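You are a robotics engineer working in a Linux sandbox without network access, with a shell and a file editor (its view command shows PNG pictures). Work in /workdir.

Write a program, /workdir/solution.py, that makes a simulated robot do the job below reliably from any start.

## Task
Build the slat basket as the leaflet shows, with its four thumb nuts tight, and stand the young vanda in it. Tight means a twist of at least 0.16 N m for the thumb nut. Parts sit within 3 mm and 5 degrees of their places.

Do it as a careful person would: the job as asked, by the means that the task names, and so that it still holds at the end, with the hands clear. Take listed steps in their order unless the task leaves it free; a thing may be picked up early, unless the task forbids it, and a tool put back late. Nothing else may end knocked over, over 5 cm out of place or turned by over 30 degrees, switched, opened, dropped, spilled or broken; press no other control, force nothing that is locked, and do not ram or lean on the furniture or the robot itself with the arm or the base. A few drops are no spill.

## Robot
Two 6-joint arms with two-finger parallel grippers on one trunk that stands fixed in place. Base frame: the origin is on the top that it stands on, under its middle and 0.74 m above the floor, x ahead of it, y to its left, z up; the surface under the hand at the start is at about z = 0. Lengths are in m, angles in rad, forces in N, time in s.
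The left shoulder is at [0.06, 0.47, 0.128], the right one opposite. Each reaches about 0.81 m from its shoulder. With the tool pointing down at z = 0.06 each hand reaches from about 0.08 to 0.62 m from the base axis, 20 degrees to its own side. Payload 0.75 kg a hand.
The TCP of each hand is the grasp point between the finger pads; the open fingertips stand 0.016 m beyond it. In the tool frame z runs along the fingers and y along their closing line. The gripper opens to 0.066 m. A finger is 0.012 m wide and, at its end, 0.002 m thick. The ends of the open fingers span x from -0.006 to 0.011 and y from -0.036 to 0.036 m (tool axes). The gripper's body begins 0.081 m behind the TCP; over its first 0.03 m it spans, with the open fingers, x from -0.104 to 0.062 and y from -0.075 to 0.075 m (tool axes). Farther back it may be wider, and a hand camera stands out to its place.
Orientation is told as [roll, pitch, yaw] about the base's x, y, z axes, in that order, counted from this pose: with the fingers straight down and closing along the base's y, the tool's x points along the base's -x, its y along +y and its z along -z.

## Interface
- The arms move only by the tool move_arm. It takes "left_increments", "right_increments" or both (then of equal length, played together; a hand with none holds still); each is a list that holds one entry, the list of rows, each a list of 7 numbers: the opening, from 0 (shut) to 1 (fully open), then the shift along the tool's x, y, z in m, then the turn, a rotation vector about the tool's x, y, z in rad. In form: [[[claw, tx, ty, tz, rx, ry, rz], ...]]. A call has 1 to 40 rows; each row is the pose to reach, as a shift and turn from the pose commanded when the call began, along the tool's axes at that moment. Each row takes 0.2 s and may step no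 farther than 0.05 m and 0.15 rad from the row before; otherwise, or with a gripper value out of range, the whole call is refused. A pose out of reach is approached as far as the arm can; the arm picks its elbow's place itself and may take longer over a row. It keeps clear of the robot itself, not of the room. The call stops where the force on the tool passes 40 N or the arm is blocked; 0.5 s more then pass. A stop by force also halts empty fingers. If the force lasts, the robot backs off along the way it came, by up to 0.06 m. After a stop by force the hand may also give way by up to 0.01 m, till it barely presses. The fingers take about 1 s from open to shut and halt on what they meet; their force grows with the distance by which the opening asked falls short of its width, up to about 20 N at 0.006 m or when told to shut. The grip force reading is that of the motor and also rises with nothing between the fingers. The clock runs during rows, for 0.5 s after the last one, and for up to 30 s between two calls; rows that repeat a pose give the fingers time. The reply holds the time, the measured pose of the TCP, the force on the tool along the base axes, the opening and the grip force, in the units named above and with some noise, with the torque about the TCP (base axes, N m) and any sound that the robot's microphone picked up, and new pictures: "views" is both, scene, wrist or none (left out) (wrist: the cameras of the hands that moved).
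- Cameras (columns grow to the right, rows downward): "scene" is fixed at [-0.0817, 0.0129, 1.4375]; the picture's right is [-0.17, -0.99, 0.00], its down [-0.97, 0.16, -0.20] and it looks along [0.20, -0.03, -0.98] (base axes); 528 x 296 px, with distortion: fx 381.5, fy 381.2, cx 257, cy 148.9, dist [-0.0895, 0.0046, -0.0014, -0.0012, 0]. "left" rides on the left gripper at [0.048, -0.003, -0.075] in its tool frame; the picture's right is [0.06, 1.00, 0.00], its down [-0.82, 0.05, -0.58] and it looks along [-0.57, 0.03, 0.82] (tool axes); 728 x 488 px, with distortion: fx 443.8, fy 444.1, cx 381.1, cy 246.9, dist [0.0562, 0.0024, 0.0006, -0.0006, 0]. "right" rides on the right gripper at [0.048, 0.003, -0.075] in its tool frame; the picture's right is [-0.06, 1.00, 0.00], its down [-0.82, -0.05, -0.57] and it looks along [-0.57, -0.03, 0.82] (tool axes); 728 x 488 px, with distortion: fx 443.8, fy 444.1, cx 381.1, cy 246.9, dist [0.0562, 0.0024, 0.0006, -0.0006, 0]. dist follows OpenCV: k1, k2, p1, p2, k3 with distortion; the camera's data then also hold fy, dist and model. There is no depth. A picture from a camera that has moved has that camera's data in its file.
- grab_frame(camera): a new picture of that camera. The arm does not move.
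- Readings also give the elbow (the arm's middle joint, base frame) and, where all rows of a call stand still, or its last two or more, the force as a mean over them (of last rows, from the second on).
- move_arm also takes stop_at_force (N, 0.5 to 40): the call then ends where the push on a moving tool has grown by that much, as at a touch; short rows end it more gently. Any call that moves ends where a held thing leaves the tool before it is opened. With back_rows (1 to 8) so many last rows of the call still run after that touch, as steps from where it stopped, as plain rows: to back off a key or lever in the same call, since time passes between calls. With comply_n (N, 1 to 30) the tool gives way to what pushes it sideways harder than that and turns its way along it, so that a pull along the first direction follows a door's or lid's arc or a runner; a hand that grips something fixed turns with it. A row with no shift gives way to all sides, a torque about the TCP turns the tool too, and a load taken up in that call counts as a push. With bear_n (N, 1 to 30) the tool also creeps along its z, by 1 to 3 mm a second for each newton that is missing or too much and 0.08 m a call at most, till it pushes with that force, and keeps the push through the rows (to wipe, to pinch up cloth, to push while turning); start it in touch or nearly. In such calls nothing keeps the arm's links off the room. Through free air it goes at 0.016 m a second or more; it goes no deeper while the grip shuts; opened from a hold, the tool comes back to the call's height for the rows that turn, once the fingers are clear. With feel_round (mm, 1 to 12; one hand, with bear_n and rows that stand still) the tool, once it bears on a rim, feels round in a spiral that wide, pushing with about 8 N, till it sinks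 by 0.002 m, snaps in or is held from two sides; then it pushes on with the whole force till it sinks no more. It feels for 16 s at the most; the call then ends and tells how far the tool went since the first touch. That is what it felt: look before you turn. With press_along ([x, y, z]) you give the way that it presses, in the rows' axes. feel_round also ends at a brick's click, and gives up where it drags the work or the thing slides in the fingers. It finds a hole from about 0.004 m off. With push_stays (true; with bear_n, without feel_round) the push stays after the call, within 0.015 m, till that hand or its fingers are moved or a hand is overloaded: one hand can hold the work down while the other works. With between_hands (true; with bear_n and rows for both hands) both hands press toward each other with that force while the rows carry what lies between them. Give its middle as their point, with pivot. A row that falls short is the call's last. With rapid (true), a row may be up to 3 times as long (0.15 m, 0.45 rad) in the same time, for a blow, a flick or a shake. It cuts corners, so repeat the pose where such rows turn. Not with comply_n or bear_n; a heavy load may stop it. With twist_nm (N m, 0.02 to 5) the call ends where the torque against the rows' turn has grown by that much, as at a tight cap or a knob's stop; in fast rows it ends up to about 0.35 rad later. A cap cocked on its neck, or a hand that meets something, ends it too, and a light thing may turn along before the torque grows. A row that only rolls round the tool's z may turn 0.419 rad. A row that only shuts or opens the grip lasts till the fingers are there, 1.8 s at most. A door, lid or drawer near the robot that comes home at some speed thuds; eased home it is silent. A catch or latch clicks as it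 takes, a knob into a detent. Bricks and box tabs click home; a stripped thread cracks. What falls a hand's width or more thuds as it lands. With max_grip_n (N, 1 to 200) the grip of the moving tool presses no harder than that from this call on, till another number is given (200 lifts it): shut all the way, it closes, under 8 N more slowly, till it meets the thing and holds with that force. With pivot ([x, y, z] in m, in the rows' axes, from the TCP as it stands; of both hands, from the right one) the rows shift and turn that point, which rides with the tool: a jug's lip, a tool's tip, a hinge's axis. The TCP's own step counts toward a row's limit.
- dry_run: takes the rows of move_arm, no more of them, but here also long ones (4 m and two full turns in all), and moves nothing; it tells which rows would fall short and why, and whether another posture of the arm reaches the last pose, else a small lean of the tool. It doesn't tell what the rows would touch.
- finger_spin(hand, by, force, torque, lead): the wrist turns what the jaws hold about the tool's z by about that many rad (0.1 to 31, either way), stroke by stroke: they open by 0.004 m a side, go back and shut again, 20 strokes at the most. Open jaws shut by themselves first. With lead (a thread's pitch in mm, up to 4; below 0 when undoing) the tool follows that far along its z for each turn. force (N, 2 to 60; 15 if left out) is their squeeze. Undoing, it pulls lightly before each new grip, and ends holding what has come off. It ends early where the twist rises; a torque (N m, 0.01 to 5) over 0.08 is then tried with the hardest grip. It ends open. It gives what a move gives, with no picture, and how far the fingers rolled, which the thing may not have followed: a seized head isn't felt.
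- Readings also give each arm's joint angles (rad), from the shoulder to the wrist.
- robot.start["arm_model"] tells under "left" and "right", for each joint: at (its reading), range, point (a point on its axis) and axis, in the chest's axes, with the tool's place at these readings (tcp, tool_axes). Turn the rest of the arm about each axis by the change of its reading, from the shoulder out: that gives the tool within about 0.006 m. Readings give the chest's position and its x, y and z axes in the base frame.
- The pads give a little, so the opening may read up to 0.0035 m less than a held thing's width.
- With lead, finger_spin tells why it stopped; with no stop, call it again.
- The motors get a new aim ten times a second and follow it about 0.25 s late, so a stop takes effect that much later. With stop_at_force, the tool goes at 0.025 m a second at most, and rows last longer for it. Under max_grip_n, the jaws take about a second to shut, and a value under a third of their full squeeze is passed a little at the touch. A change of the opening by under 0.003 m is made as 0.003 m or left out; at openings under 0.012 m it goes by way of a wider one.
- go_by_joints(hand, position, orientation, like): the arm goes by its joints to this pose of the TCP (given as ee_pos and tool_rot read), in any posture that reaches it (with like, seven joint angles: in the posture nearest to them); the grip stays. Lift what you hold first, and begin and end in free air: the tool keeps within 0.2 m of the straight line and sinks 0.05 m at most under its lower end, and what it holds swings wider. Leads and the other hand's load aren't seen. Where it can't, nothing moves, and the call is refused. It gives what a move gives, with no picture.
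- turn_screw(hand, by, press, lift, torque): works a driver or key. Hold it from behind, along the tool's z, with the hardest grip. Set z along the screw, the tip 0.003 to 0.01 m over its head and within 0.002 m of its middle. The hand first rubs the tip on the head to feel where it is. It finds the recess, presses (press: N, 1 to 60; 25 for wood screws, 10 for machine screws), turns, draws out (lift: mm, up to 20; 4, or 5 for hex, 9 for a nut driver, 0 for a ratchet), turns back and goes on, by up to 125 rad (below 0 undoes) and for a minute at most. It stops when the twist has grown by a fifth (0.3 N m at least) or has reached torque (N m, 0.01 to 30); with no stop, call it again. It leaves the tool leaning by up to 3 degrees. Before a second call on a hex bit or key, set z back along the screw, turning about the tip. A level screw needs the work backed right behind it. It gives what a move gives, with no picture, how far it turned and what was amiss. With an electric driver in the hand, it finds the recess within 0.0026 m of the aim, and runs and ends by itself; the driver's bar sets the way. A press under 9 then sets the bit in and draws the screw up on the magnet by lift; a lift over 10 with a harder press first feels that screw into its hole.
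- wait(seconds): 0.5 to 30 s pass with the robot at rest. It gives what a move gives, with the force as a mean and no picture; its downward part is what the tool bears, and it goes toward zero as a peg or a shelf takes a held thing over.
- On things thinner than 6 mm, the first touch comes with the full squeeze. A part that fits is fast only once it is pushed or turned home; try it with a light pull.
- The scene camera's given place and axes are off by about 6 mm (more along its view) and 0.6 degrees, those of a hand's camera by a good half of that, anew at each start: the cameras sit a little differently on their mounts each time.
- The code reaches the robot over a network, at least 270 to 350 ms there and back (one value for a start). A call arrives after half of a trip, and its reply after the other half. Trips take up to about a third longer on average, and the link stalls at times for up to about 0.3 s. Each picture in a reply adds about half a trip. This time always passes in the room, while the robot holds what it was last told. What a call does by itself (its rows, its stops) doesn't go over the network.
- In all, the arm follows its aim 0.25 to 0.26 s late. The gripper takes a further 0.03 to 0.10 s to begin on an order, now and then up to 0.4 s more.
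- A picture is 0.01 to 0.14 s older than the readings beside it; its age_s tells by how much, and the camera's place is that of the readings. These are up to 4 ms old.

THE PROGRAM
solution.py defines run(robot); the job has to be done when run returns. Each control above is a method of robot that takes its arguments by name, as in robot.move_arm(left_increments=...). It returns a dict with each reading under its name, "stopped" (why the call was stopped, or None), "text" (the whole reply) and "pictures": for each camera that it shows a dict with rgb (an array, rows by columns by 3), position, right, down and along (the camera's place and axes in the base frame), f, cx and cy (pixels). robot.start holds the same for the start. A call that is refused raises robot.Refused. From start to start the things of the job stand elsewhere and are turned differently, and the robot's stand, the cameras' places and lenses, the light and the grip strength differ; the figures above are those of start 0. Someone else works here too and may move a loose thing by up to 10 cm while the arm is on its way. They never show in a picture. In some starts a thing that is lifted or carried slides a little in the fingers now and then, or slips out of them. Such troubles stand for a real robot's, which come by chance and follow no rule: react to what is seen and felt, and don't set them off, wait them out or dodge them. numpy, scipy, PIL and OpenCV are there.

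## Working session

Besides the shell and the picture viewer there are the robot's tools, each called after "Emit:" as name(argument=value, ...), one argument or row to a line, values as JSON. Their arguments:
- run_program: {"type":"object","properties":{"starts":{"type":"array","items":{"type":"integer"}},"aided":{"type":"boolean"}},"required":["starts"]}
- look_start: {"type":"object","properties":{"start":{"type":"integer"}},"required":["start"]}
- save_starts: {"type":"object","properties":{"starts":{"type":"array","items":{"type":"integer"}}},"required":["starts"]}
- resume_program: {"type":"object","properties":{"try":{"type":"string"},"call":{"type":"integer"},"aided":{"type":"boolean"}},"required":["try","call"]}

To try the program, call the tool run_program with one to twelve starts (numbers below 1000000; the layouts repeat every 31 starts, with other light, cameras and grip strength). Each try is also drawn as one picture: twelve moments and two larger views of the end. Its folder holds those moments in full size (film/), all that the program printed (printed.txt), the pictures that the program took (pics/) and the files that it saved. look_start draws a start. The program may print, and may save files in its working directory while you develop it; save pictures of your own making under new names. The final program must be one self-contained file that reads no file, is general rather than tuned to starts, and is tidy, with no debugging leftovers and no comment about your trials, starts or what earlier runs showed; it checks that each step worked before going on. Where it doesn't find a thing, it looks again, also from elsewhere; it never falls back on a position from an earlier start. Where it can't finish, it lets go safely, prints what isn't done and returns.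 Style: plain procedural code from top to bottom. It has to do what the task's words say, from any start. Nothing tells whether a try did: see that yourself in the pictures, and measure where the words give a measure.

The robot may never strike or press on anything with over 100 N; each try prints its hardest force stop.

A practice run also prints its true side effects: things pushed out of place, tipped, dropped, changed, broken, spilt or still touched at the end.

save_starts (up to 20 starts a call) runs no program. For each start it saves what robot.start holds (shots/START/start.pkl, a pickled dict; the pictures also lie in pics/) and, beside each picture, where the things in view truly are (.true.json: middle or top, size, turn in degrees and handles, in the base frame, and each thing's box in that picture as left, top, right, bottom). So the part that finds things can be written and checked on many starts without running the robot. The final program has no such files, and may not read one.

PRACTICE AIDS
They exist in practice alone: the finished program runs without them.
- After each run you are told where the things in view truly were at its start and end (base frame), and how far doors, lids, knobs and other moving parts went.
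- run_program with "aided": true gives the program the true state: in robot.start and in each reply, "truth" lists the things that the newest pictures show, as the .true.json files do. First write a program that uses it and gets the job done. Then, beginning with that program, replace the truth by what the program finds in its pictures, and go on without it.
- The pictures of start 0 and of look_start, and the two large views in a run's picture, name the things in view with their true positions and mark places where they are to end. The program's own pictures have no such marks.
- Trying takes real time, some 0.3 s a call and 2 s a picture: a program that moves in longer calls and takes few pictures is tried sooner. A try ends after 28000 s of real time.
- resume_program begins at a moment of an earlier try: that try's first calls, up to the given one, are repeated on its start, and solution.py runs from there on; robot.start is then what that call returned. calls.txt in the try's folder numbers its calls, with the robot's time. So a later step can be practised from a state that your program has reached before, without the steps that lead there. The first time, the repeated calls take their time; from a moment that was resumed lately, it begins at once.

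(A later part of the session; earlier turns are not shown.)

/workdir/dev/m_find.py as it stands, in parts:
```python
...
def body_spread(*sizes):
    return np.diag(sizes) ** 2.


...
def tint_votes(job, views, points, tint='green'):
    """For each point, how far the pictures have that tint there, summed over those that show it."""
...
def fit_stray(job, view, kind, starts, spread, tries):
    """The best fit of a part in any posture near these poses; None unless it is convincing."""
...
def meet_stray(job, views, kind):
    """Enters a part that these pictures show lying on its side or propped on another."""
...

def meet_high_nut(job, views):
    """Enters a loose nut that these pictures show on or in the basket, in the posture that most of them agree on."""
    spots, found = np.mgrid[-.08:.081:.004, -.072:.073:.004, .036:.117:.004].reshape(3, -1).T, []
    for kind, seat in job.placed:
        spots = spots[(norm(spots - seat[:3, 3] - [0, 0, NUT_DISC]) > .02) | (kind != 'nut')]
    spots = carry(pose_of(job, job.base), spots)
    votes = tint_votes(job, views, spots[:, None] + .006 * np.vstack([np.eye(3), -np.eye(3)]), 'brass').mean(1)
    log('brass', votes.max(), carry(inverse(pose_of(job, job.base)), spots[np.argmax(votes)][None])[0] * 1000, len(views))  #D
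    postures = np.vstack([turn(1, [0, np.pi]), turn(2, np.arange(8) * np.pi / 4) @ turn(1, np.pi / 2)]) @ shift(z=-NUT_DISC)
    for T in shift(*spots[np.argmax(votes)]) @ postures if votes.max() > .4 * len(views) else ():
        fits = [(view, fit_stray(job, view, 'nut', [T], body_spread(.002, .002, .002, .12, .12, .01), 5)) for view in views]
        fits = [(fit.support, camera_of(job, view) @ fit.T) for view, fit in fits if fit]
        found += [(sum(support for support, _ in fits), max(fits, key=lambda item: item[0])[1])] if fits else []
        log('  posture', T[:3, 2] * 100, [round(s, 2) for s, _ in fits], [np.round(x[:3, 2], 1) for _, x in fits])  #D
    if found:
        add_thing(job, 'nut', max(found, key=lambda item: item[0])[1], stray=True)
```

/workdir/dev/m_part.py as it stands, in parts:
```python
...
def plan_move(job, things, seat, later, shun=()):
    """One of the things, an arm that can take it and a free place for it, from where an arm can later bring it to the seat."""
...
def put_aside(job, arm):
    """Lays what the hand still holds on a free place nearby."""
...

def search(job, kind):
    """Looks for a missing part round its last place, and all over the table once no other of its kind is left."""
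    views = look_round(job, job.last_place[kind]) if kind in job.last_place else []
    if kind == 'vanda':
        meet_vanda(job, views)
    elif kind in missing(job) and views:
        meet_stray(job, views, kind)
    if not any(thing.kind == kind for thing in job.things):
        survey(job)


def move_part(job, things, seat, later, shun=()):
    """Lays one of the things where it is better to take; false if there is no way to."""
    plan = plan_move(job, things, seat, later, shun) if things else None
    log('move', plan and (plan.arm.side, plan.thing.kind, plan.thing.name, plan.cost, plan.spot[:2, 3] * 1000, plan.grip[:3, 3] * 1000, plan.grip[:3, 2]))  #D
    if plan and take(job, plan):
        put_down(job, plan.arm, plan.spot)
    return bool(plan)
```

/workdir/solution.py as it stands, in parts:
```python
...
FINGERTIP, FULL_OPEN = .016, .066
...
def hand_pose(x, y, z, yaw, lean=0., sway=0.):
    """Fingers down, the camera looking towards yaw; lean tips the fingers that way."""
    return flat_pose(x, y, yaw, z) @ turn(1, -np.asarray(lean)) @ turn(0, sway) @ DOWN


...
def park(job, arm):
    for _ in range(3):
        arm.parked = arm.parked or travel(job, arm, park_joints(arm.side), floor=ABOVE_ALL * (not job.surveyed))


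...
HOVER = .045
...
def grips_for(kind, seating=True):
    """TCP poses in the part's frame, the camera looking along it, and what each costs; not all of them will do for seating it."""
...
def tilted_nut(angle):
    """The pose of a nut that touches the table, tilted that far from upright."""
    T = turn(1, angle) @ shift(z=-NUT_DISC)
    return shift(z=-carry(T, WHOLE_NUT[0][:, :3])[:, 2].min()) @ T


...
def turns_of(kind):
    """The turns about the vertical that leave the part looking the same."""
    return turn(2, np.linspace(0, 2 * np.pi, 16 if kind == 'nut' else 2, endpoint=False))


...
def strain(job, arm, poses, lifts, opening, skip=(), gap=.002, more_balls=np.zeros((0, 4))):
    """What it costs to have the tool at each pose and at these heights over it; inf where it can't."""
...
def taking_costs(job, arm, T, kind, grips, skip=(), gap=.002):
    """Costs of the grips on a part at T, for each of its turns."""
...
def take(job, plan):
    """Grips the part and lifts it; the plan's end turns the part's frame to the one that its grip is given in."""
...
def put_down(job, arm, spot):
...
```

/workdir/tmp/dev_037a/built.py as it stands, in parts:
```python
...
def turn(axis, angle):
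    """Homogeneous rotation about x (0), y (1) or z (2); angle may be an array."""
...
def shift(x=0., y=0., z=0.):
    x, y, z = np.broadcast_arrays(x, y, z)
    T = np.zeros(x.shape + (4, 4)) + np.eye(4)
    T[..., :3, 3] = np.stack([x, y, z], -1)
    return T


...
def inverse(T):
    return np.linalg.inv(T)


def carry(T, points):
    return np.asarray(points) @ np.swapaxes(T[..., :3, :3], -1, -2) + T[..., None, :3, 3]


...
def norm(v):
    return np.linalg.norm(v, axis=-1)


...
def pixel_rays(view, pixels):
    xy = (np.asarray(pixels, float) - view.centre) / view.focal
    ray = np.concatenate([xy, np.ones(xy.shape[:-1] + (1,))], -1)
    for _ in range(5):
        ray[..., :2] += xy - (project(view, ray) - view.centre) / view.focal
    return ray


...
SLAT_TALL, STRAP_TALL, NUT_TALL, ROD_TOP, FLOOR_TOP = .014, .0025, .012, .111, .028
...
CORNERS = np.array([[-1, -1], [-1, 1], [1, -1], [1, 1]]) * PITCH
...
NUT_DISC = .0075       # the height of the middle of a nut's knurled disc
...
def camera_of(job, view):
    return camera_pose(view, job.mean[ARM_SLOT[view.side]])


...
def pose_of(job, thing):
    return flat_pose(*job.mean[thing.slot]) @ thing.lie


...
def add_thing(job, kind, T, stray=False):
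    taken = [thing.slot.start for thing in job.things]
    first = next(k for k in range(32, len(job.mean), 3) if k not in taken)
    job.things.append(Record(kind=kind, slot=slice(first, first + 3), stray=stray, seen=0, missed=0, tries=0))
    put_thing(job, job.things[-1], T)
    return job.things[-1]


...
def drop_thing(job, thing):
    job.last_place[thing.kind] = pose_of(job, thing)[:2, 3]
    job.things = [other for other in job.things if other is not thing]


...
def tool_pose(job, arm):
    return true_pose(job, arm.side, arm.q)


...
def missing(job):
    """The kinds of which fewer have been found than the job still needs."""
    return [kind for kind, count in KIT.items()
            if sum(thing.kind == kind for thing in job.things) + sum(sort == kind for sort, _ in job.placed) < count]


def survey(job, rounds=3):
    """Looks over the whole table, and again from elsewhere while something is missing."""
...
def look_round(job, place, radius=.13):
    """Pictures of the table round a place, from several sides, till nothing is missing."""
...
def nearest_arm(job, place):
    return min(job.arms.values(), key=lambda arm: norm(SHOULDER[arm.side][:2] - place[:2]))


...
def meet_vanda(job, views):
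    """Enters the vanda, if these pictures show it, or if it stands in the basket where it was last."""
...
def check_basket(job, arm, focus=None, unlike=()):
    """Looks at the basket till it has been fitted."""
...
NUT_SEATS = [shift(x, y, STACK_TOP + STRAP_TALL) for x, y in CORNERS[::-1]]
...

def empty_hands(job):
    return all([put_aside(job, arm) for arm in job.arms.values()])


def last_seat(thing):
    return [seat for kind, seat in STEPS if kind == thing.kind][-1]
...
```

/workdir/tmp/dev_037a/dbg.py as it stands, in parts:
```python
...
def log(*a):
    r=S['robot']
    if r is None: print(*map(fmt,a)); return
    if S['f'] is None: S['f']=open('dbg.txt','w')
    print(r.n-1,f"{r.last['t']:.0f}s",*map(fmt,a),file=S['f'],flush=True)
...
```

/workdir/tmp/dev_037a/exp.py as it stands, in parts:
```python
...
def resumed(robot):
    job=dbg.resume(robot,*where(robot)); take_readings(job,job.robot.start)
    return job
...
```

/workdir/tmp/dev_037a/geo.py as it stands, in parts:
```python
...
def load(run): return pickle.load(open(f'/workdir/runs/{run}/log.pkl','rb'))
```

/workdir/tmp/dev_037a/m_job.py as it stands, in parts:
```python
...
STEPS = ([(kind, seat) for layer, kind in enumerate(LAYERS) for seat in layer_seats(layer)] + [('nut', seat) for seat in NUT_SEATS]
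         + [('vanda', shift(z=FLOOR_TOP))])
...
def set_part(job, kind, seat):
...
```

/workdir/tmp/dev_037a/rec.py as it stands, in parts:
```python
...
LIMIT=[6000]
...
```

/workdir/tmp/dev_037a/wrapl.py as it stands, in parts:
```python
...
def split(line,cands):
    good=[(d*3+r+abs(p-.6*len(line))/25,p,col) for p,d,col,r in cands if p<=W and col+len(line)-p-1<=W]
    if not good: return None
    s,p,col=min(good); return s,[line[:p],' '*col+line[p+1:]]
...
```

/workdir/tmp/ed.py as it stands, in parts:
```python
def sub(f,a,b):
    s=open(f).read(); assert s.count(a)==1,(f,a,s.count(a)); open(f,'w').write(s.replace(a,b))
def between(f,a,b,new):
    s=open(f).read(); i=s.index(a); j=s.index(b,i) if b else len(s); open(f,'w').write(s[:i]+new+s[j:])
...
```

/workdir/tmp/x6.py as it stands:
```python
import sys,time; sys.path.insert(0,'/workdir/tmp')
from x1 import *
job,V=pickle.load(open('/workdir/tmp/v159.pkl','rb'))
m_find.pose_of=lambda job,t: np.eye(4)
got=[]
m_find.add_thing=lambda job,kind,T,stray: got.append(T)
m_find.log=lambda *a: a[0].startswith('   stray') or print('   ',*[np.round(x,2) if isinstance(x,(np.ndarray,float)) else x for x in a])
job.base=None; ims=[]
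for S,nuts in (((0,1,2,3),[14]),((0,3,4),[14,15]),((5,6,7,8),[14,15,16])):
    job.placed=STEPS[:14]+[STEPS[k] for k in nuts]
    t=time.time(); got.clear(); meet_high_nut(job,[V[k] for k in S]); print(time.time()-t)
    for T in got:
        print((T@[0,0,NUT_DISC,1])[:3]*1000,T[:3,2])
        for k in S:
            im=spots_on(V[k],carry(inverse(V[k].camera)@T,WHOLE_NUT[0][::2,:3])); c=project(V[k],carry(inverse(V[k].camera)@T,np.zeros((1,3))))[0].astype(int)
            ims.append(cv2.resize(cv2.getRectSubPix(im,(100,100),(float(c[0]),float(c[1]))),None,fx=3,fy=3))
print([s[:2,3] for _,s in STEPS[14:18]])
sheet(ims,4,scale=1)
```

View /workdir/tmp/a.png

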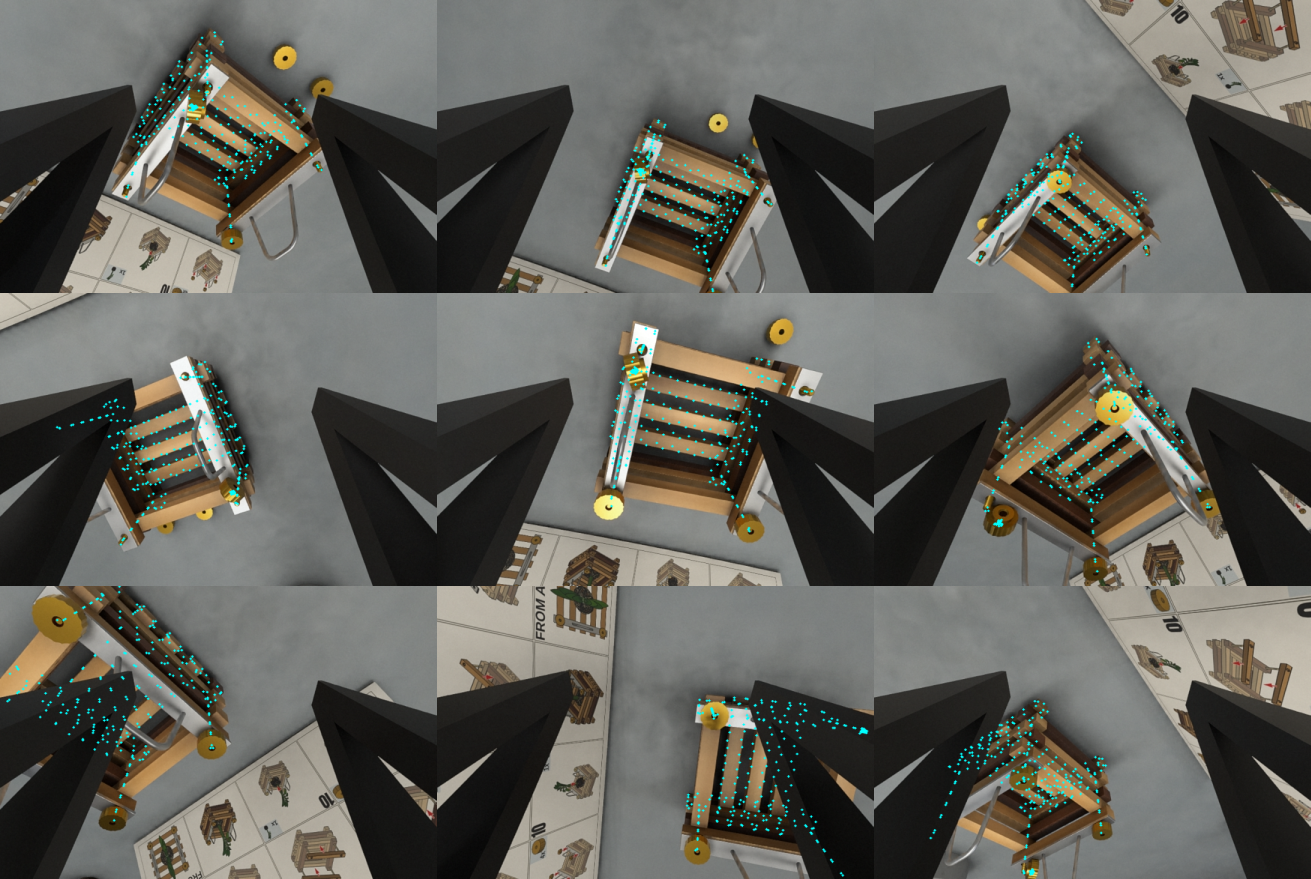

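```bash
cd /workdir; cat > tmp/e3.py <<'E'
import sys; sys.path.insert(0,'/workdir/tmp')
from ed import *
between(F,"def meet_high_nut",None,'''def fit_nut(job, views, start):
    """How far the pictures agree on a nut posed about like start, and its pose in the best of them."""
    fits = [(view, fit_stray(job, view, 'nut', [start], body_spread(.002, .002, .002, .12, .12, .01), 5)) for view in views]
    fits = [(fit.support, camera_of(job, view) @ fit.T) for view, fit in fits if fit]
    return sum(support for support, _ in fits), max(fits, key=lambda item: item[0], default=(0, start))[1]


def find_high_nut(job, views):
    """The pose of a loose nut that these pictures show on or in the basket; None if they show none."""
    postures = np.vstack([turn(1, [0, np.pi]), turn(2, np.arange(8) * np.pi / 4) @ turn(1, np.pi / 2)]) @ shift(z=-NUT_DISC)
    spots, found = np.mgrid[-.08:.081:.004, -.072:.073:.004, .036:.117:.004].reshape(3, -1).T, []
    for seat in [seat for kind, seat in job.placed if kind == 'nut']:
        spots = spots[norm(spots - seat[:3, 3] - [0, 0, NUT_DISC]) > .02]
    spots = carry(pose_of(job, job.base), spots)
    votes = tint_votes(job, views, spots[:, None] + .006 * np.vstack([np.eye(3), -np.eye(3)]), 'brass').mean(1)
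    for _ in range(3):
        spot = spots[np.argmax(votes)]
        found += [fit_nut(job, views, shift(*spot) @ posture) for posture in postures if votes.max() > .5]
        log('brass', votes.max(), carry(inverse(pose_of(job, job.base)), spot[None])[0] * 1000, len(views), np.array([s for s, _ in found[-10:]]))  #D
        votes[norm(spots - spot) < .02] = 0
    support, T = max(found, key=lambda item: item[0], default=(0, None))
    return T if support > 1.5 else None
''')
between(P,"def search(job, kind):","def move_part",'')
open(P,'a').write('''

def clear_basket(job, seat):
    """Looks for a nut that has fallen on the basket, and lays it on the table."""
    arm, poses, views = nearest_arm(job, pose_of(job, job.base)[:3, 3]), [], []
    while len(views) < 5 and check_basket(job, arm, np.c_[np.repeat(CORNERS, 8, 0), np.full(32, ROD_TOP)], poses):
        poses, views = poses + [tool_pose(job, arm)], views + [arm.view]
    T, later = find_high_nut(job, views), Record(**{**vars(job), 'things': list(job.things)})
    if T is not None:
        move_part(job, [add_thing(job, 'nut', T, stray=True)], seat, later)


def search(job, kind, seat):
    """Looks for a missing part round its last place, and all over the table once no other of its kind is left."""
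    views = look_round(job, job.last_place[kind]) if kind in job.last_place else []
    if kind == 'vanda':
        meet_vanda(job, views)
    elif kind in missing(job) and views:
        meet_stray(job, views, kind)
    if kind == 'nut' and kind in missing(job) and kind in job.last_place:
        clear_basket(job, seat)
    if empty_hands(job) and not any(thing.kind == kind for thing in job.things):
        survey(job)
''')
sub(J,'''def empty_hands(job):
    return all([put_aside(job, arm) for arm in job.arms.values()])


''','')
sub(P,"def move_part(job, things, seat, later, shun=()):",'''def empty_hands(job):
    return all([put_aside(job, arm) for arm in job.arms.values()])


def move_part(job, things, seat, later, shun=()):''')
sub(J,"search(job, kind)","search(job, kind, seat)")
E
python3 tmp/e3.py; tail -45 dev/m_part.py; sed -i 's/got.clear(); meet_high_nut(job,\[V\[k\] for k in S\])/got=[T for T in [find_high_nut(job,[V[k] for k in S])] if T is not None]/; s/((0,1,2,3),\[14\]),/((0,1,2,3),[14]),((0,1,3,5,8),[14,15,16]),/' tmp/x6.py; python3 tmp/x6.py; cat dev/exp.py; cat tmp/expsol.py; cat dev/dbg.py
```

```text
        if still_held(job, arm):
            spots = free_spots(job, arm.load.kind, tool_pose(job, arm)[:2, 3])
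            spots = (spots[:, None] @ turns_of(arm.load.kind)).reshape(-1, 4, 4)
            cost = strain(job, arm, spots @ arm.load.rest @ inverse(arm.load.pose), (.003, HOVER), OPENING[arm.load.kind])
            cost += np.linspace(0, 2, len(spots))
            log('put aside', cost.min(), spots[np.argmin(cost), :2, 3] * 1000)  #D
            if np.isfinite(cost.min()):
                put_down(job, arm, spots[np.argmin(cost)])
    return not arm.load


def empty_hands(job):
    return all([put_aside(job, arm) for arm in job.arms.values()])


def move_part(job, things, seat, later, shun=()):
    """Lays one of the things where it is better to take; false if there is no way to."""
    plan = plan_move(job, things, seat, later, shun) if things else None
    log('move', plan and (plan.arm.side, plan.thing.kind, plan.thing.name, plan.cost, plan.spot[:2, 3] * 1000, plan.grip[:3, 3] * 1000, plan.grip[:3, 2]))  #D
    if plan and take(job, plan):
        put_down(job, plan.arm, plan.spot)
    return bool(plan)


def clear_basket(job, seat):
    """Looks for a nut that has fallen on the basket, and lays it on the table."""
    arm, poses, views = nearest_arm(job, pose_of(job, job.base)[:3, 3]), [], []
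    while len(views) < 5 and check_basket(job, arm, np.c_[np.repeat(CORNERS, 8, 0), np.full(32, ROD_TOP)], poses):
        poses, views = poses + [tool_pose(job, arm)], views + [arm.view]
    T, later = find_high_nut(job, views), Record(**{**vars(job), 'things': list(job.things)})
    if T is not None:
        move_part(job, [add_thing(job, 'nut', T, stray=True)], seat, later)


def search(job, kind, seat):
    """Looks for a missing part round its last place, and all over the table once no other of its kind is left."""
    views = look_round(job, job.last_place[kind]) if kind in job.last_place else []
    if kind == 'vanda':
        meet_vanda(job, views)
    elif kind in missing(job) and views:
        meet_stray(job, views, kind)
    if kind == 'nut' and kind in missing(job) and kind in job.last_place:
        clear_basket(job, seat)
    if empty_hands(job) and not any(thing.kind == kind for thing in job.things):
        survey(job)
    brass 2.47 [-48. -60. 116.] 4 [0.7 0.  0.  0.  0.  0.  0.  0.  0.9 2.7]
    brass 1.01 [-44. -60.  96.] 4 [0.7 0.  0.  0.7 0.7 0.  0.  0.8 2.3 2.4]
    brass 0.0 [-64. -72. 116.] 4 [0.7 0.  0.  0.7 0.7 0.  0.  0.8 2.3 2.4]
2.8474485874176025
[-47.3 -62.3 113.9] [ 0.5 -0.9  0. ]
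    brass 3.32 [-48. -60. 116.] 5 [2.3 0.  0.8 0.  1.5 1.5 0.8 0.  2.4 3.6]
    brass 0.0 [-64. -72. 116.] 5 [2.3 0.  0.8 0.  1.5 1.5 0.8 0.  2.4 3.6]
    brass 0.0 [-80. -72. 104.] 5 [2.3 0.  0.8 0.  1.5 1.5 0.8 0.  2.4 3.6]
2.307398557662964
[-47.9 -61.6 121.3] [ 0.5 -0.8  0.3]
    brass 2.45 [-48. -60. 116.] 3 [0.7 0.  0.  0.  0.  0.8 0.  0.  0.9 2.8]
    brass 1.68 [72. 72. 96.] 3 [0.9 0.  0.  0.  0.  0.  0.  1.8 0.7 0. ]
    brass 1.33 [-44. -60.  96.] 3 [0.  0.  0.  0.  0.  0.  0.  0.  1.5 2.6]
3.5944318771362305
[-46.3 -61.7 114.2] [ 0.4 -0.9  0. ]
    brass 1.58 [-56.  52.  88.] 4 [0.  0.  0.  0.  0.8 0.8 0.  0.7 0.  0. ]
    brass 1.12 [-48. -64. 116.] 4 [0.8 0.9 0.  0.  1.6 1.6 0.8 0.8 1.7 0.9]
    brass 0.51 [-64. -72. 100.] 4 [0.8 0.  0.7 1.5 0.9 0.9 0.8 0.  0.9 1. ]
2.333653211593628
[-46.9 -60.4 111.8] [ 0.4 -0.9 -0. ]
[array([0.1, 0.1]), array([ 0.1, -0.1]), array([-0.1,  0.1]), array([-0.1, -0.1])]
from m_job import *
import dbg,m_job,m_nut,glob,os
from rec import Rec
def where(robot):
    """finds the checkpoint whose time matches"""
    for f in sorted(glob.glob(f'/workdir/runs/0*_start*/dbg.txt')):
        for l in open(f):
            w=l.split()
            if len(w)>3 and w[2]=='CHECKPOINT' and abs(float(w[1][:-1])-robot.start['t'])<.6:
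                j=pickle.load(open(glob.glob(os.path.dirname(f)+f'/job_{int(w[0]):04d}_*.pkl')[0],'rb'))
                if all(np.abs(a.q-solve_joints(s,read_pose(robot.start,s))).max()<.03 for s,a in j.arms.items()): return f.split('/')[-2],int(w[0])
import pickle
def resumed(robot):
    job=dbg.resume(robot,*where(robot)); take_readings(job,job.robot.start)
    return job
def finish(job):
    build(job)
    for arm in job.arms.values(): put_aside(job,arm); park(job,arm)
def run(robot):
    if robot.start['t']>1: finish(resumed(robot))
    else:
        robot=Rec(robot); dbg.S['robot']=robot; m_job.run(robot)
import sys,traceback; sys.path.insert(0,'/workdir/dev')
import dbg,exp
def run(robot):
    try: exp.run(robot)
    except Exception:
        dbg.log(traceback.format_exc()); print('EXC',traceback.format_exc()[-200:])
import pickle,time,os,numpy as np
np.set_printoptions(suppress=True,linewidth=220,precision=1)
S=dict(robot=None,f=None)
def fmt(a):
    return f'{a:.2f}' if isinstance(a,(float,np.floating)) else str(a)
def log(*a):
    r=S['robot']
    if r is None: print(*map(fmt,a)); return
    if S['f'] is None: S['f']=open('dbg.txt','w')
    print(r.n-1,f"{r.last['t']:.0f}s",*map(fmt,a),file=S['f'],flush=True)
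def checkpoint(job,tag):
    r=S['robot']
    if r is None: return
    rob=job.robot; job.robot=None; views={s:a.view for s,a in job.arms.items()}
    pickle.dump(job,open(f'job_{r.n-1:04d}_{tag}.pkl','wb')); job.robot=rob
    log('CHECKPOINT',tag,'cpu',round(time.process_time()),'real',round(time.time()-r.t0),*[x for a in job.arms.values() for x in (a.sag*1000,a.play*1000)])
def picture(name,im):
    import cv2; r=S['robot']
    cv2.imwrite(f'dbg_{r.n-1 if r else 0:04d}_{name}.jpg',im[...,::-1])
def resume(robot,run,call):
    """loads the checkpoint of that call"""
    import glob; from rec import Rec
    robot=Rec(robot); robot.n=call+1; S['robot']=robot
    job=pickle.load(open(glob.glob(f'/workdir/runs/{run}/job_{call:04d}_*.pkl')[0],'rb')); job.robot=robot
    for a in job.arms.values():
        if not hasattr(a,'barred'): a.barred=[]
    for k,v in dict(last_place={},stuck=False,vanda_tries=0,base_known=True).items():
        if not hasattr(job,k): setattr(job,k,v)
    for t in job.things:
        if not hasattr(t,'lie'): t.lie=np.eye(4); t.stray=False
    return job
```

```bash
cd /workdir; cat > tmp/e4.py <<'E'
import sys; sys.path.insert(0,'/workdir/tmp')
from ed import *
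between(F,"def fit_nut(","def find_high_nut",'''def fit_nut(job, views, start):
    """How far the pictures agree on a nut posed about like start, and the pose that fits them best."""
    fits = [(view, fit_stray(job, view, 'nut', [start], body_spread(.002, .002, .002, .12, .12, .01), 5)) for view in views]
    fits = [(fit.support, camera_of(job, view) @ fit.T) for view, fit in fits if fit]
    fits = [(max(support - (norm((T - start) @ [0, 0, NUT_DISC, 1]) / .012) ** 2, 0), T) for support, T in fits]
    return sum(support for support, _ in fits), max(fits, key=lambda item: item[0], default=(0, start))[1]


''')
sub(F,"return T if support > 1.5 else None","return T if support > 1.2 else None")
E
python3 tmp/e4.py; sed -i 's/((0,1,2,3),\[14\]),/((0,1,2,3),[14]),((2,6,7),[14,15,16]),/' tmp/x6.py; python3 tmp/x6.py
cat > tmp/x8.py <<'E'
import sys,time,glob,pickle; sys.path.insert(0,'/workdir/dev')
from m_job import *
import m_part
m_part.log=lambda *a:None
cases={'159':shift(-.047,-.0618,.1125)@turn(2,np.arctan2(-.9,.45))@turn(1,np.pi/2)@shift(z=-NUT_DISC),
 'strap flat':shift(.041,.06,.1005),'slat flat':shift(.06,.01,.0835),'slat flip':shift(-.06,-.01,.0835+.012)@turn(1,np.pi),'slat rim':shift(-.06,-.01,.0835+.0113)@turn(1,np.pi/2)@shift(z=-NUT_DISC),
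 'floor mid':shift(0,0,.028),'floor side':shift(.029,.025,.028),'floor rim':shift(.029,-.02,.039)@turn(1,np.pi/2)@shift(z=-NUT_DISC),'floor flip':shift(0,0.01,.04)@turn(1,np.pi),'rod':shift(-.06,-.06,.109)}
for f in sorted(glob.glob('/workdir/runs/034_start*/job_*_p15.pkl'))[:6]:
    job=pickle.load(open(f,'rb')); out=[]
    for name,T in cases.items():
        later=Record(**{**vars(job),'things':list(job.things)})
        nut=add_thing(job,'nut',pose_of(job,job.base)@T,stray=True)
        p=plan_move(job,[nut],NUT_SEATS[2],later); drop_thing(job,nut)
        out.append(f'{name}: {p and round(p.cost,1)}')
    print(f.split('/')[-2],out)
E
python3 tmp/x8.py
```

```text
    brass 2.47 [-48. -60. 116.] 4 [0.4 0.  0.  0.  0.  0.  0.  0.  0.7 2.4]
    brass 1.01 [-44. -60.  96.] 4 [0.6 0.  0.  0.6 0.6 0.  0.  0.8 1.5 1.1]
    brass 0.0 [-64. -72. 116.] 4 [0.6 0.  0.  0.6 0.6 0.  0.  0.8 1.5 1.1]
2.8840770721435547
[-47.3 -62.3 113.9] [ 0.5 -0.9  0. ]
    brass 0.14 [-80.  72.  40.] 3 []
    brass 0.13 [-64.  56.  88.] 3 []
    brass 0.0 [-80. -72.  72.] 3 []
0.05544281005859375
    brass 3.32 [-48. -60. 116.] 5 [1.7 0.  0.5 0.  1.4 1.1 0.5 0.  1.8 3.2]
    brass 0.0 [-64. -72. 116.] 5 [1.7 0.  0.5 0.  1.4 1.1 0.5 0.  1.8 3.2]
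    brass 0.0 [-80. -72. 104.] 5 [1.7 0.  0.5 0.  1.4 1.1 0.5 0.  1.8 3.2]
2.322666883468628
[-47.3 -62.3 113.9] [ 0.5 -0.9  0. ]
    brass 2.45 [-48. -60. 116.] 3 [0.4 0.  0.  0.  0.  0.7 0.  0.  0.7 2.5]
    brass 1.68 [72. 72. 96.] 3 [0.9 0.  0.  0.  0.  0.  0.  1.7 0.7 0. ]
    brass 1.33 [-44. -60.  96.] 3 [0.  0.  0.  0.  0.  0.  0.  0.  0.9 0.4]
3.369436740875244
[-46.3 -61.7 114.2] [ 0.4 -0.9  0. ]
    brass 1.58 [-56.  52.  88.] 4 [0.  0.  0.  0.  0.5 0.5 0.  0.2 0.  0. ]
    brass 1.12 [-48. -64. 116.] 4 [0.8 0.8 0.  0.  0.9 1.2 0.5 0.6 1.  0.8]
    brass 0.51 [-64. -72. 100.] 4 [0.6 0.  0.7 1.3 0.8 0.7 0.7 0.  0.7 0.8]
2.2109315395355225
[-63.7 -74.3  98.5] [0.7 0.7 0.2]
[array([0.1, 0.1]), array([ 0.1, -0.1]), array([-0.1,  0.1]), array([-0.1, -0.1])]
034_start58 ['159: 2.2', 'strap flat: 1.5', 'slat flat: 2.0', 'slat flip: 1.3', 'slat rim: 2.2', 'floor mid: None', 'floor side: None', 'floor rim: None', 'floor flip: None', 'rod: 1.5']
034_start59 ['159: 2.2', 'strap flat: 1.5', 'slat flat: 1.5', 'slat flip: 1.3', 'slat rim: 2.2', 'floor mid: None', 'floor side: None', 'floor rim: None', 'floor flip: None', 'rod: 1.5']
034_start60 ['159: 2.2', 'strap flat: 1.5', 'slat flat: 1.8', 'slat flip: 1.4', 'slat rim: 2.5', 'floor mid: None', 'floor side: None', 'floor rim: None', 'floor flip: None', 'rod: 1.5']
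034_start61 ['159: 2.5', 'strap flat: 1.5', 'slat flat: 1.5', 'slat flip: 1.6', 'slat rim: 2.7', 'floor mid: None', 'floor side: None', 'floor rim: None', 'floor flip: None', 'rod: 1.5']
034_start67 ['159: 2.2', 'strap flat: 1.9', 'slat flat: 1.5', 'slat flip: 1.3', 'slat rim: 2.2', 'floor mid: None', 'floor side: None', 'floor rim: None', 'floor flip: None', 'rod: 1.5']
034_start68 ['159: 2.2', 'strap flat: 1.5', 'slat flat: 1.5', 'slat flip: 1.4', 'slat rim: 2.8', 'floor mid: None', 'floor side: None', 'floor rim: None', 'floor flip: None', 'rod: 1.5']
```

```bash
cd /workdir; sed -n 30,68p dev/m_edge.py; grep -n "masked" dev/m_*.py
```

```text
    return np.vstack([line_rows(a, b, radius=r) for r in (radius, -radius)]), np.zeros((0, 6))


def ring_shape(middle, radius, count, face=1, wall=0):
    angle = np.arange(count) * 2 * np.pi / count
    out = np.c_[np.cos(angle), np.sin(angle), 0 * angle]
    return edge_rows(middle + radius * out, np.cross([0, 0, 1], out), (0, 0, face), wall * out), np.zeros((0, 6))


def joined(shapes):
    return tuple(np.vstack(part) for part in zip(*shapes))


def moved_shape(shape, T, step=1):
    """The shape moved by T, whose turn is a multiple of a right angle, with every step-th of its edge samples."""
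    rows, boxes, R = shape[0][::step], shape[1], T[:3, :3]
    return (np.hstack([carry(T, rows[:, :3]), (rows[:, 3:12].reshape(-1, 3) @ R.T).reshape(-1, 9), rows[:, 12:]]),
            np.hstack([carry(T, boxes[:, :3]), np.abs(boxes[:, 3:] @ R.T)]))


# ---------------------------------------------------------------- pictures

def project(view, points):
    """Pixels of points given in the camera's frame."""
    xy = points[..., :2] / np.maximum(points[..., 2:], 1e-4)
    x, y = np.moveaxis(np.clip(xy, -3, 3), -1, 0)
    k1, k2, p1, p2, k3 = view.dist
    r = x * x + y * y
    gain = 1 + r * (k1 + r * (k2 + r * k3))
    bent = [x * gain + 2 * p1 * x * y + p2 * (r + 2 * x * x), y * gain + p1 * (r + 2 * y * y) + 2 * p2 * x * y]
    return np.stack(bent, -1) * view.focal + view.centre


def pixel_rays(view, pixels):
    xy = (np.asarray(pixels, float) - view.centre) / view.focal
    ray = np.concatenate([xy, np.ones(xy.shape[:-1] + (1,))], -1)
    for _ in range(5):
        ray[..., :2] += xy - (project(view, ray) - view.centre) / view.focal
    return ray
dev/m_edge.py:83:    height, width = view.masked.shape
dev/m_edge.py:86:    return inside & ~view.masked[np.clip(v, 0, height - 1).astype(int), np.clip(u, 0, width - 1).astype(int)]
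dev/m_edge.py:162:                  dist=picture.get('dist', [0] * 5), masked=np.zeros(lab.shape[:2], bool))
dev/m_est.py:145:    bare = Record(**{**vars(view), 'masked': np.zeros_like(view.masked)})
dev/m_est.py:161:    view.masked = finger_mask(view, camera_mount(view.side, job.mean[ARM_SLOT[view.side]]), view.width)
dev/m_find.py:49:    free = cv2.erode(cv2.remap((~view.masked).astype(np.uint8), pixels, None, cv2.INTER_NEAREST), np.ones((11, 11), np.uint8))
dev/m_shape.py:59:    mask = np.zeros(view.masked.shape, np.uint8)
```

```bash
cd /workdir; cat > tmp/e5.py <<'E'
import sys; sys.path.insert(0,'/workdir/tmp')
from ed import *
between(F,"def find_high_nut",None,'''def hide_nuts(job, view):
    """Masks the nuts that are known, on the rods or on the table."""
    poses = [pose_of(job, job.base) @ seat for kind, seat in job.placed if kind == 'nut']
    rays = pixel_rays(view, np.dstack(np.indices(view.masked.shape)[::-1]))
    for T in poses + [pose_of(job, thing) for thing in job.things if thing.kind == 'nut']:
        middle = (inverse(camera_of(job, view)) @ T @ [0, 0, NUT_DISC, 1])[:3]
        view.masked = view.masked | (norm(np.cross(rays, middle)) < .0135 * norm(rays))


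def find_high_nut(job, views):
    """The pose of a loose nut that these pictures show on top of the basket; None if they show none."""
    for view in views:
        hide_nuts(job, view)
    postures = np.vstack([turn(1, [0, np.pi]), turn(2, np.arange(8) * np.pi / 4) @ turn(1, np.pi / 2)]) @ shift(z=-NUT_DISC)
    spots, found = carry(pose_of(job, job.base), np.mgrid[-.078:.079:.003, -.072:.073:.003, .089:.12:.003].reshape(3, -1).T), []
    votes = tint_votes(job, views, spots[:, None] + .006 * np.vstack([np.eye(3), -np.eye(3)]), 'brass').mean(1)
    for _ in range(3):
        spot = spots[np.argmax(votes)]
        found += [fit_nut(job, views, shift(*spot) @ posture) for posture in postures if votes.max() > .5]
        log('brass', votes.max(), carry(inverse(pose_of(job, job.base)), spot[None])[0] * 1000, len(views), np.array([s for s, _ in found[-10:]]))  #D
        votes[norm(spots - spot) < .02] = 0
    support, T = max(found, key=lambda item: item[0], default=(0, None))
    return T if support > 1.1 else None
''')
E
python3 tmp/e5.py; sed -i 's/job.base=None; ims=\[\]/job.base=None; ims=[]; job.things=[]; import copy; V0=V/; s/    job.placed=STEPS\[:14\]/    V=copy.deepcopy(V0); job.placed=STEPS[:14]/' tmp/x6.py; python3 tmp/x6.py; python3 -c "print(53*49*11)"; cat dev/rec.py | head -40
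```

```text
    brass 2.47 [-48. -60. 116.] 4 [0.4 0.  0.  0.  0.  0.  0.  0.  0.7 2.4]
    brass 0.96 [-45. -57.  95.] 4 [0.5 0.  0.  0.  0.  0.  0.  0.5 1.2 0.7]
    brass 0.0 [-66. -66. 110.] 4 [0.5 0.  0.  0.  0.  0.  0.  0.5 1.2 0.7]
3.3980581760406494
[-47.3 -62.3 113.9] [ 0.5 -0.9  0. ]
    brass 0.0 [-78. -72.  89.] 3 []
    brass 0.0 [-78. -72.  89.] 3 []
    brass 0.0 [-78. -72.  89.] 3 []
0.45531368255615234
    brass 3.32 [-48. -60. 116.] 5 [1.7 0.  0.5 0.  1.4 1.1 0.5 0.  1.8 3.2]
    brass 0.0 [-66. -66. 110.] 5 [1.7 0.  0.5 0.  1.4 1.1 0.5 0.  1.8 3.2]
    brass 0.0 [-78. -72.  98.] 5 [1.7 0.  0.5 0.  1.4 1.1 0.5 0.  1.8 3.2]
2.937743663787842
[-47.3 -62.3 113.9] [ 0.5 -0.9  0. ]
    brass 2.45 [-48. -60. 116.] 3 [0.4 0.  0.  0.  0.  0.7 0.  0.  0.7 2.5]
    brass 1.31 [-45. -60.  95.] 3 [0.  0.  0.  0.  0.  0.  0.  0.  1.  0.3]
    brass 0.01 [ 63. -66. 113.] 3 [0.  0.  0.  0.  0.  0.  0.  0.  1.  0.3]
3.171353340148926
[-46.3 -61.7 114.2] [ 0.4 -0.9  0. ]
    brass 1.18 [-45. -63. 116.] 4 [0.7 0.  0.6 0.  1.3 0.7 0.3 0.  0.  0.7]
    brass 0.53 [-57. -72. 101.] 4 [0.7 0.6 0.7 0.  0.  0.8 0.6 0.  0.8 0.9]
    brass 0.02 [-57.  51. 104.] 4 [0.7 0.6 0.7 0.  0.  0.8 0.6 0.  0.8 0.9]
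2.4711496829986572
[-43.2 -61.4 113.7] [0.1 1.  0.2]
[array([0.1, 0.1]), array([ 0.1, -0.1]), array([-0.1,  0.1]), array([-0.1, -0.1])]
28567
import pickle,time,os,re
LIMIT=[6000]
class Rec:
    """records all calls and replies"""
    def __init__(s,robot):
        s._r=robot; s.start=robot.start; s.Refused=robot.Refused; s.f=open('log.pkl','wb'); s.n=0; s.put('start',{},robot.start); s.t0=time.time(); s.last=robot.start
    def put(s,name,kw,r): pickle.dump((name,kw,r),s.f); s.f.flush(); s.n+=1
    def __getattr__(s,name):
        def call(**kw):
            if time.time()-s.t0>LIMIT[0]: raise RuntimeError('real time limit')
            r=getattr(s._r,name)(**kw); s.put(name,kw,r); s.last=r if 't' in r else s.last
            for k in r:
                if not re.match('left|right|chest|stop|text|pictures|t$|taken|truth',k):
                    import dbg; dbg.log('EXTRA',k,r[k])
            return r
        return call
def load(run):
    L=[]
    with open(os.path.join('/workdir/runs',run,'log.pkl'),'rb') as f:
        while True:
            try: L.append(pickle.load(f))
            except (EOFError,pickle.UnpicklingError): return L
```

```bash
cd /workdir; cp dev/lab.py tmp/lab_nutflip.py; cat > dev/lab.py <<'E'
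from m_job import *
import dbg,exp,m_nut,m_move,m_part,m_job,m_look,rec
from rec import Rec
real=m_part.moving_grips
def backwards(job,thing):
    grips=hand_pose(0.,0.,NUT_DISC,0.,-np.array([.7,.62,.54]))@shift(-.0035,0,.0035-FINGERTIP)
    return grips,np.zeros(3),tilted_nut(-1.42)
def lay(job,spots,grips,rest):
    """puts a nut on the basket and forgets it"""
    best=None
    for nut in [t for t in job.things if t.kind=='nut']:
        for arm in job.arms.values():
            take_c=taking_costs(job,arm,pose_of(job,nut),'nut',grips,[nut])
            for spot in spots:
                c=take_c+strain(job,arm,pose_of(job,job.base)@spot@rest@grips,(0,HOVER),.036)
                e,k=np.unravel_index(np.argmin(c),c.shape)
                if np.isfinite(c.min()) and (not best or c.min()<best.cost): best=Record(cost=c.min(),arm=arm,thing=nut,end=turns_of('nut')[e],grip=grips[k],rest=rest,spot=spot)
    log('LAY',best and best.cost)
    if not best or not check_basket(job,best.arm) or not take(job,best): return False
    put_down(job,best.arm,pose_of(job,job.base)@best.spot)
    if 'nut' not in missing(job): drop_thing(job,job.things[-1])
    return True
def recover(job):
    for k in range(2):
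        if 'nut' in missing(job): search(job,'nut',NUT_SEATS[2])
        log('NUTS',missing(job),[(t.stray,(pose_of(job,t)[:3,3]*1000).round()) for t in job.things if t.kind=='nut'])
def run(robot):
    rec.LIMIT[0]=1300
    job=exp.resumed(robot)
    if lay(job,[shift(x,.01,.0835)@turn(2,a) for x in (-.06,.06) for a in np.arange(4)*np.pi/2],grips_for('nut')[0],np.eye(4)): recover(job)
    g,_,rest=backwards(job,None)
    if lay(job,[shift(x,0,.0835)@turn(2,a) for x in (-.06,.06) for a in (0,np.pi)],g,rest): recover(job)
    empty_hands(job)
    old=m_look.centre_stem
    m_look.centre_stem=lambda job,views,T:(lambda r:(r[0],r[1] and len(views)>4))(old(job,views,T))
    log('VANDA SET',set_part(job,*STEPS[-1]))
    for arm in job.arms.values(): put_aside(job,arm); park(job,arm)
E
cp tmp/labsol.py solution.py; grep CHECKPOINT runs/034_start58/dbg.txt | sed -n 15p
```

```text
322 770s CHECKPOINT p14 cpu 31 real 1624 [ -0.1 -13.  -11.5  -1.1   3.8   2.2] [2.9 9.8 9.8 1.9 3.1 2.9] [ -3.3 -14.9  -4.5  -0.7  -2.4  -2.8] [3.1 7.  9.4 3.  5.2 2. ]
```

Emit:
resume_program(
  try="034_start58",
  call=322,
)

```text
start 58: the program ran to its end; ended at 1071 s after 92 calls; force stops 0; side effects: none; picture: runs/037_start58/film.png
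truly, at the start (base frame, m): dark slat middle [0.443, -0.257, 0.007], turned 44.0 degrees; dark slat middle [0.434, -0.145, 0.007], turned 7.0 degrees; pale slat middle [0.437, 0.248, 0.007], turned 6.0 degrees; pale slat middle [0.295, 0.405, 0.007], turned 116.0 degrees; pale slat middle [0.27, 0.206, 0.007], turned -1.0 degrees; pale slat middle [0.263, -0.162, 0.007], turned 2.0 degrees; dark slat middle [0.406, 0.301, 0.007], turned -2.0 degrees; dark slat middle [0.283, 0.158, 0.007], turned 179.0 degrees; pale slat middle [0.422, 0.391, 0.007], turned 154.0 degrees; pale slat middle [0.227, -0.219, 0.007], turned 2.0 degrees; pale slat middle [0.22, -0.085, 0.007], turned 0.0 degrees; pale slat middle [0.266, 0.24, 0.007], turned 0.0 degrees; hanger strap middle [0.192, 0.384, 0.03], turned 102.0 degrees; hanger strap middle [0.266, -0.294, 0.03], turned -25.0 degrees; young vanda middle [0.471, -0.388, 0.1], turned 4.0 degrees; thumb nut middle [0.464, 0.158, 0.006], turned -146.0 degrees
truly, at the end (base frame, m): dark slat middle [0.285, 0.023, 0.021], turned 88.0 degrees; dark slat middle [0.344, -0.039, 0.063], turned 178.0 degrees; pale slat middle [0.405, 0.02, 0.077], turned -91.0 degrees; pale slat middle [0.347, 0.082, 0.035], turned -2.0 degrees; pale slat middle [0.343, -0.039, 0.09], turned 178.0 degrees; pale slat middle [0.286, 0.023, 0.049], turned 89.0 degrees; dark slat middle [0.405, 0.02, 0.021], turned -91.0 degrees; dark slat middle [0.347, 0.082, 0.063], turned 178.0 degrees; pale slat middle [0.405, 0.02, 0.049], turned 88.0 degrees; pale slat middle [0.343, -0.039, 0.035], turned 178.0 degrees; pale slat middle [0.286, 0.023, 0.077], turned 89.0 degrees; pale slat middle [0.346, 0.082, 0.09], turned -1.0 degrees; hanger strap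 middle [0.346, 0.082, 0.128], turned -2.0 degrees; hanger strap middle [0.344, -0.038, 0.127], turned -2.0 degrees; young vanda middle [0.341, 0.02, 0.127], turned 180.0 degrees; thumb nut middle [0.286, 0.034, 0.089], turned 119.0 degrees
```

```bash
cd /workdir; cp tmp/built_036.py solution.py; grep -v "stray fit\|basket fit\|  aim\|change" runs/037_start58/dbg.txt | cut -c1-200; ls runs/037_start58
```

```text
322 770s LAY 0.00
324 776s bore 1.00 0.62
324 776s take left nut 8 True [-0.1  0.1 37. ]
327 781s lowered [ 0.4  0.2 -2.2]
328 783s gripped 21.30
329 785s held 46 0.78 [ 0.   0.1 -0.6  1.3 -0.5 -0. ] 1
330 791s held 46 0.85 [-0.1  0.1  0.1 -2.8  3.8  5.2] 1
333 796s lowered [-0.4  1.1  0.1]
338 812s look round [285.7  34. ] 3 ['nut']
338 812s NUTS [] [(False, array([ 71., 101.,   0.])), (False, array([197., 118.,   0.])), (False, array([480.,  38.,   0.])), (True, array([-68.,  26.,  16.]))]
338 812s NUTS [] [(False, array([ 71., 101.,   0.])), (False, array([197., 118.,   0.])), (False, array([480.,  38.,   0.])), (True, array([-68.,  26.,  16.]))]
338 812s LAY 0.17
341 827s bore 1.00 0.50
341 827s take right nut 16 True [-0.1  0.  -0.1]
344 832s lowered [ 1.2 -0.   1. ]
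345 834s gripped 20.40
350 846s lowered [ 1.   1.2 11.4]
356 870s look round [285.4  23.7] 3 ['nut']
356 870s NUTS [] [(False, array([197., 117.,   0.])), (False, array([480.,  38.,   0.])), (True, array([-68.,  26.,  16.])), (True, array([531., 174.,   3.]))]
356 870s NUTS [] [(False, array([197., 117.,   0.])), (False, array([480.,  38.,   0.])), (True, array([-68.,  26.,  16.])), (True, array([531., 174.,   3.]))]
360 888s gauge vanda 3 2.09 [ 467.5 -386.8    0. ] 3.64 [  0.   0. 100.]
360 888s    stem view 0.50 0.80 -1.00
360 888s    stem view 0.75 0.57 -0.25
360 888s    stem view 0.46 0.47 -0.25
360 888s stem [  63.  151. -130.] [-1.  -0.3 -0.3] 1.01
360 888s move ('right', 'vanda', 20, np.float64(2.4500175286012116), array([140., -40.]), array([  2.,   0., 138.]), array([ 0.,  0., -1.]))
361 896s vanda check [(np.float64(18.66683715581894), np.int64(20)), (np.float64(39.84521992504597), np.int64(46))]
361 896s take right vanda 20 True [0. 0. 0.]
364 902s lowered [ 0.6  0.3 -0.5]
365 903s gripped 12.30
370 915s lowered [-0.5  0.2  2.6]
375 933s gauge vanda 3 2.04 [138.3 -39.9   0. ] 72.01 [  0.   0. 100.]
375 933s    stem view 0.49 0.80 -0.75
375 933s    stem view 0.72 0.81 -1.00
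375 933s    stem view 0.56 0.87 1.00
375 933s stem [ 127. -131.  -51.] [-0.7 -1.   1. ] 0.97
375 933s PLAN vanda 14 left 25 1.95 grip [  1.8   0.  137.1] axis [-43.5   0.  -90. ] drop 0.00
378 947s vanda check [(np.float64(19.99983584880829), np.int64(20)), (np.float64(35.408070895820856), np.int64(38))]
378 947s take left vanda 25 True [-0.  0. -0.]
381 953s lowered [-0.1 -1.1  0.9]
382 955s gripped 12.00
389 977s lowered [-0.5 -0.8  2.9]
394 1001s gauge vanda 3 1.80 [346.9  23.7  28. ] 174.03 [  0.   0. 100.]
394 1001s    stem view 0.56 0.68 0.00
394 1001s    stem view 0.79 0.88 -0.50
394 1001s    stem view 0.57 0.79 0.25
394 1001s stem [ 62. -43. 124.] [ 0.  -0.5  0.2] 0.90
395 1009s    stem view 0.56 0.69 0.00
395 1009s    stem view 0.79 0.88 0.00
395 1009s    stem view 0.57 0.78 0.00
395 1009s    stem view 0.60 0.85 0.00
395 1009s stem [ 62. -43. 124. -11.] [0. 0. 0. 0.] 1.13
396 1013s    stem view 0.56 0.69 0.00
396 1013s    stem view 0.79 0.88 0.00
396 1013s    stem view 0.57 0.78 0.00
396 1013s    stem view 0.60 0.85 0.00
396 1013s    stem view 0.90 0.60 -0.25
396 1013s stem [ 62. -43. 124. -11.  25.] [ 0.   0.   0.   0.  -0.3] 1.42
396 1013s VANDA [-1.  -1.6] -4.54
397 1019s vanda check [(np.float64(20.0), np.int64(20)), (np.float64(33.78203618526459), np.int64(35))]
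397 1019s take left vanda 26 True [ 0.  0. -0.]
400 1025s lowered [-0.3 -0.3 -1.6]
401 1027s gripped 12.00
405 1034s lowered [ 0.5 -0.7  1.1]
411 1058s gauge vanda 3 2.21 [346.4  21.4  28. ] -180.00 [  0.   0. 100.]
411 1058s    stem view 0.52 0.81 0.25
411 1058s    stem view 0.79 0.79 0.00
411 1058s    stem view 0.39 0.35 0.00
411 1058s stem [ 47. 110. -60.] [0.2 0.  0. ] 0.89
412 1062s    stem view 0.52 0.81 0.00
412 1062s    stem view 0.79 0.79 0.00
412 1062s    stem view 0.39 0.36 0.00
412 1062s    stem view 0.86 0.83 -0.50
412 1062s stem [ 47. 110. -60. -33.] [ 0.   0.   0.  -0.5] 1.07
413 1067s    stem view 0.51 0.81 0.25
413 1067s    stem view 0.79 0.80 -0.25
413 1067s    stem view 0.39 0.36 0.00
413 1067s    stem view 0.86 0.83 -0.25
413 1067s    stem view 0.91 0.50 0.00
413 1067s stem [ 47. 110. -60. -33.  22.] [ 0.2 -0.3  0.  -0.3  0. ] 1.46
413 1067s VANDA [-1.   0.6] 1.43
413 1067s VANDA SET True
calls.txt
dbg.txt
dbg_0323_basket.jpg
dbg_0329_held.jpg
dbg_0330_held.jpg
dbg_0340_basket.jpg
dbg_0360_vanda0.jpg
dbg_0360_vanda1.jpg
dbg_0360_vanda2.jpg
dbg_0361_vandacheck.jpg
dbg_0375_vanda0.jpg
dbg_0375_vanda1.jpg
dbg_0375_vanda2.jpg
dbg_0378_vandacheck.jpg
dbg_0392_basket.jpg
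dbg_0393_basket.jpg
dbg_0394_basket.jpg
dbg_0395_basket.jpg
dbg_0396_basket.jpg
dbg_0396_vanda0.jpg
dbg_0396_vanda1.jpg
dbg_0396_vanda2.jpg
dbg_0396_vanda3.jpg
dbg_0396_vanda4.jpg
dbg_0397_vandacheck.jpg
dbg_0408_basket.jpg
dbg_0409_basket.jpg
dbg_0411_basket.jpg
dbg_0412_basket.jpg
dbg_0413_basket.jpg
dbg_0413_vanda0.jpg
dbg_0413_vanda1.jpg
dbg_0413_vanda2.jpg
dbg_0413_vanda3.jpg
dbg_0413_vanda4.jpg
film
film.png
log.pkl
pics
printed.txt
solution.py
```

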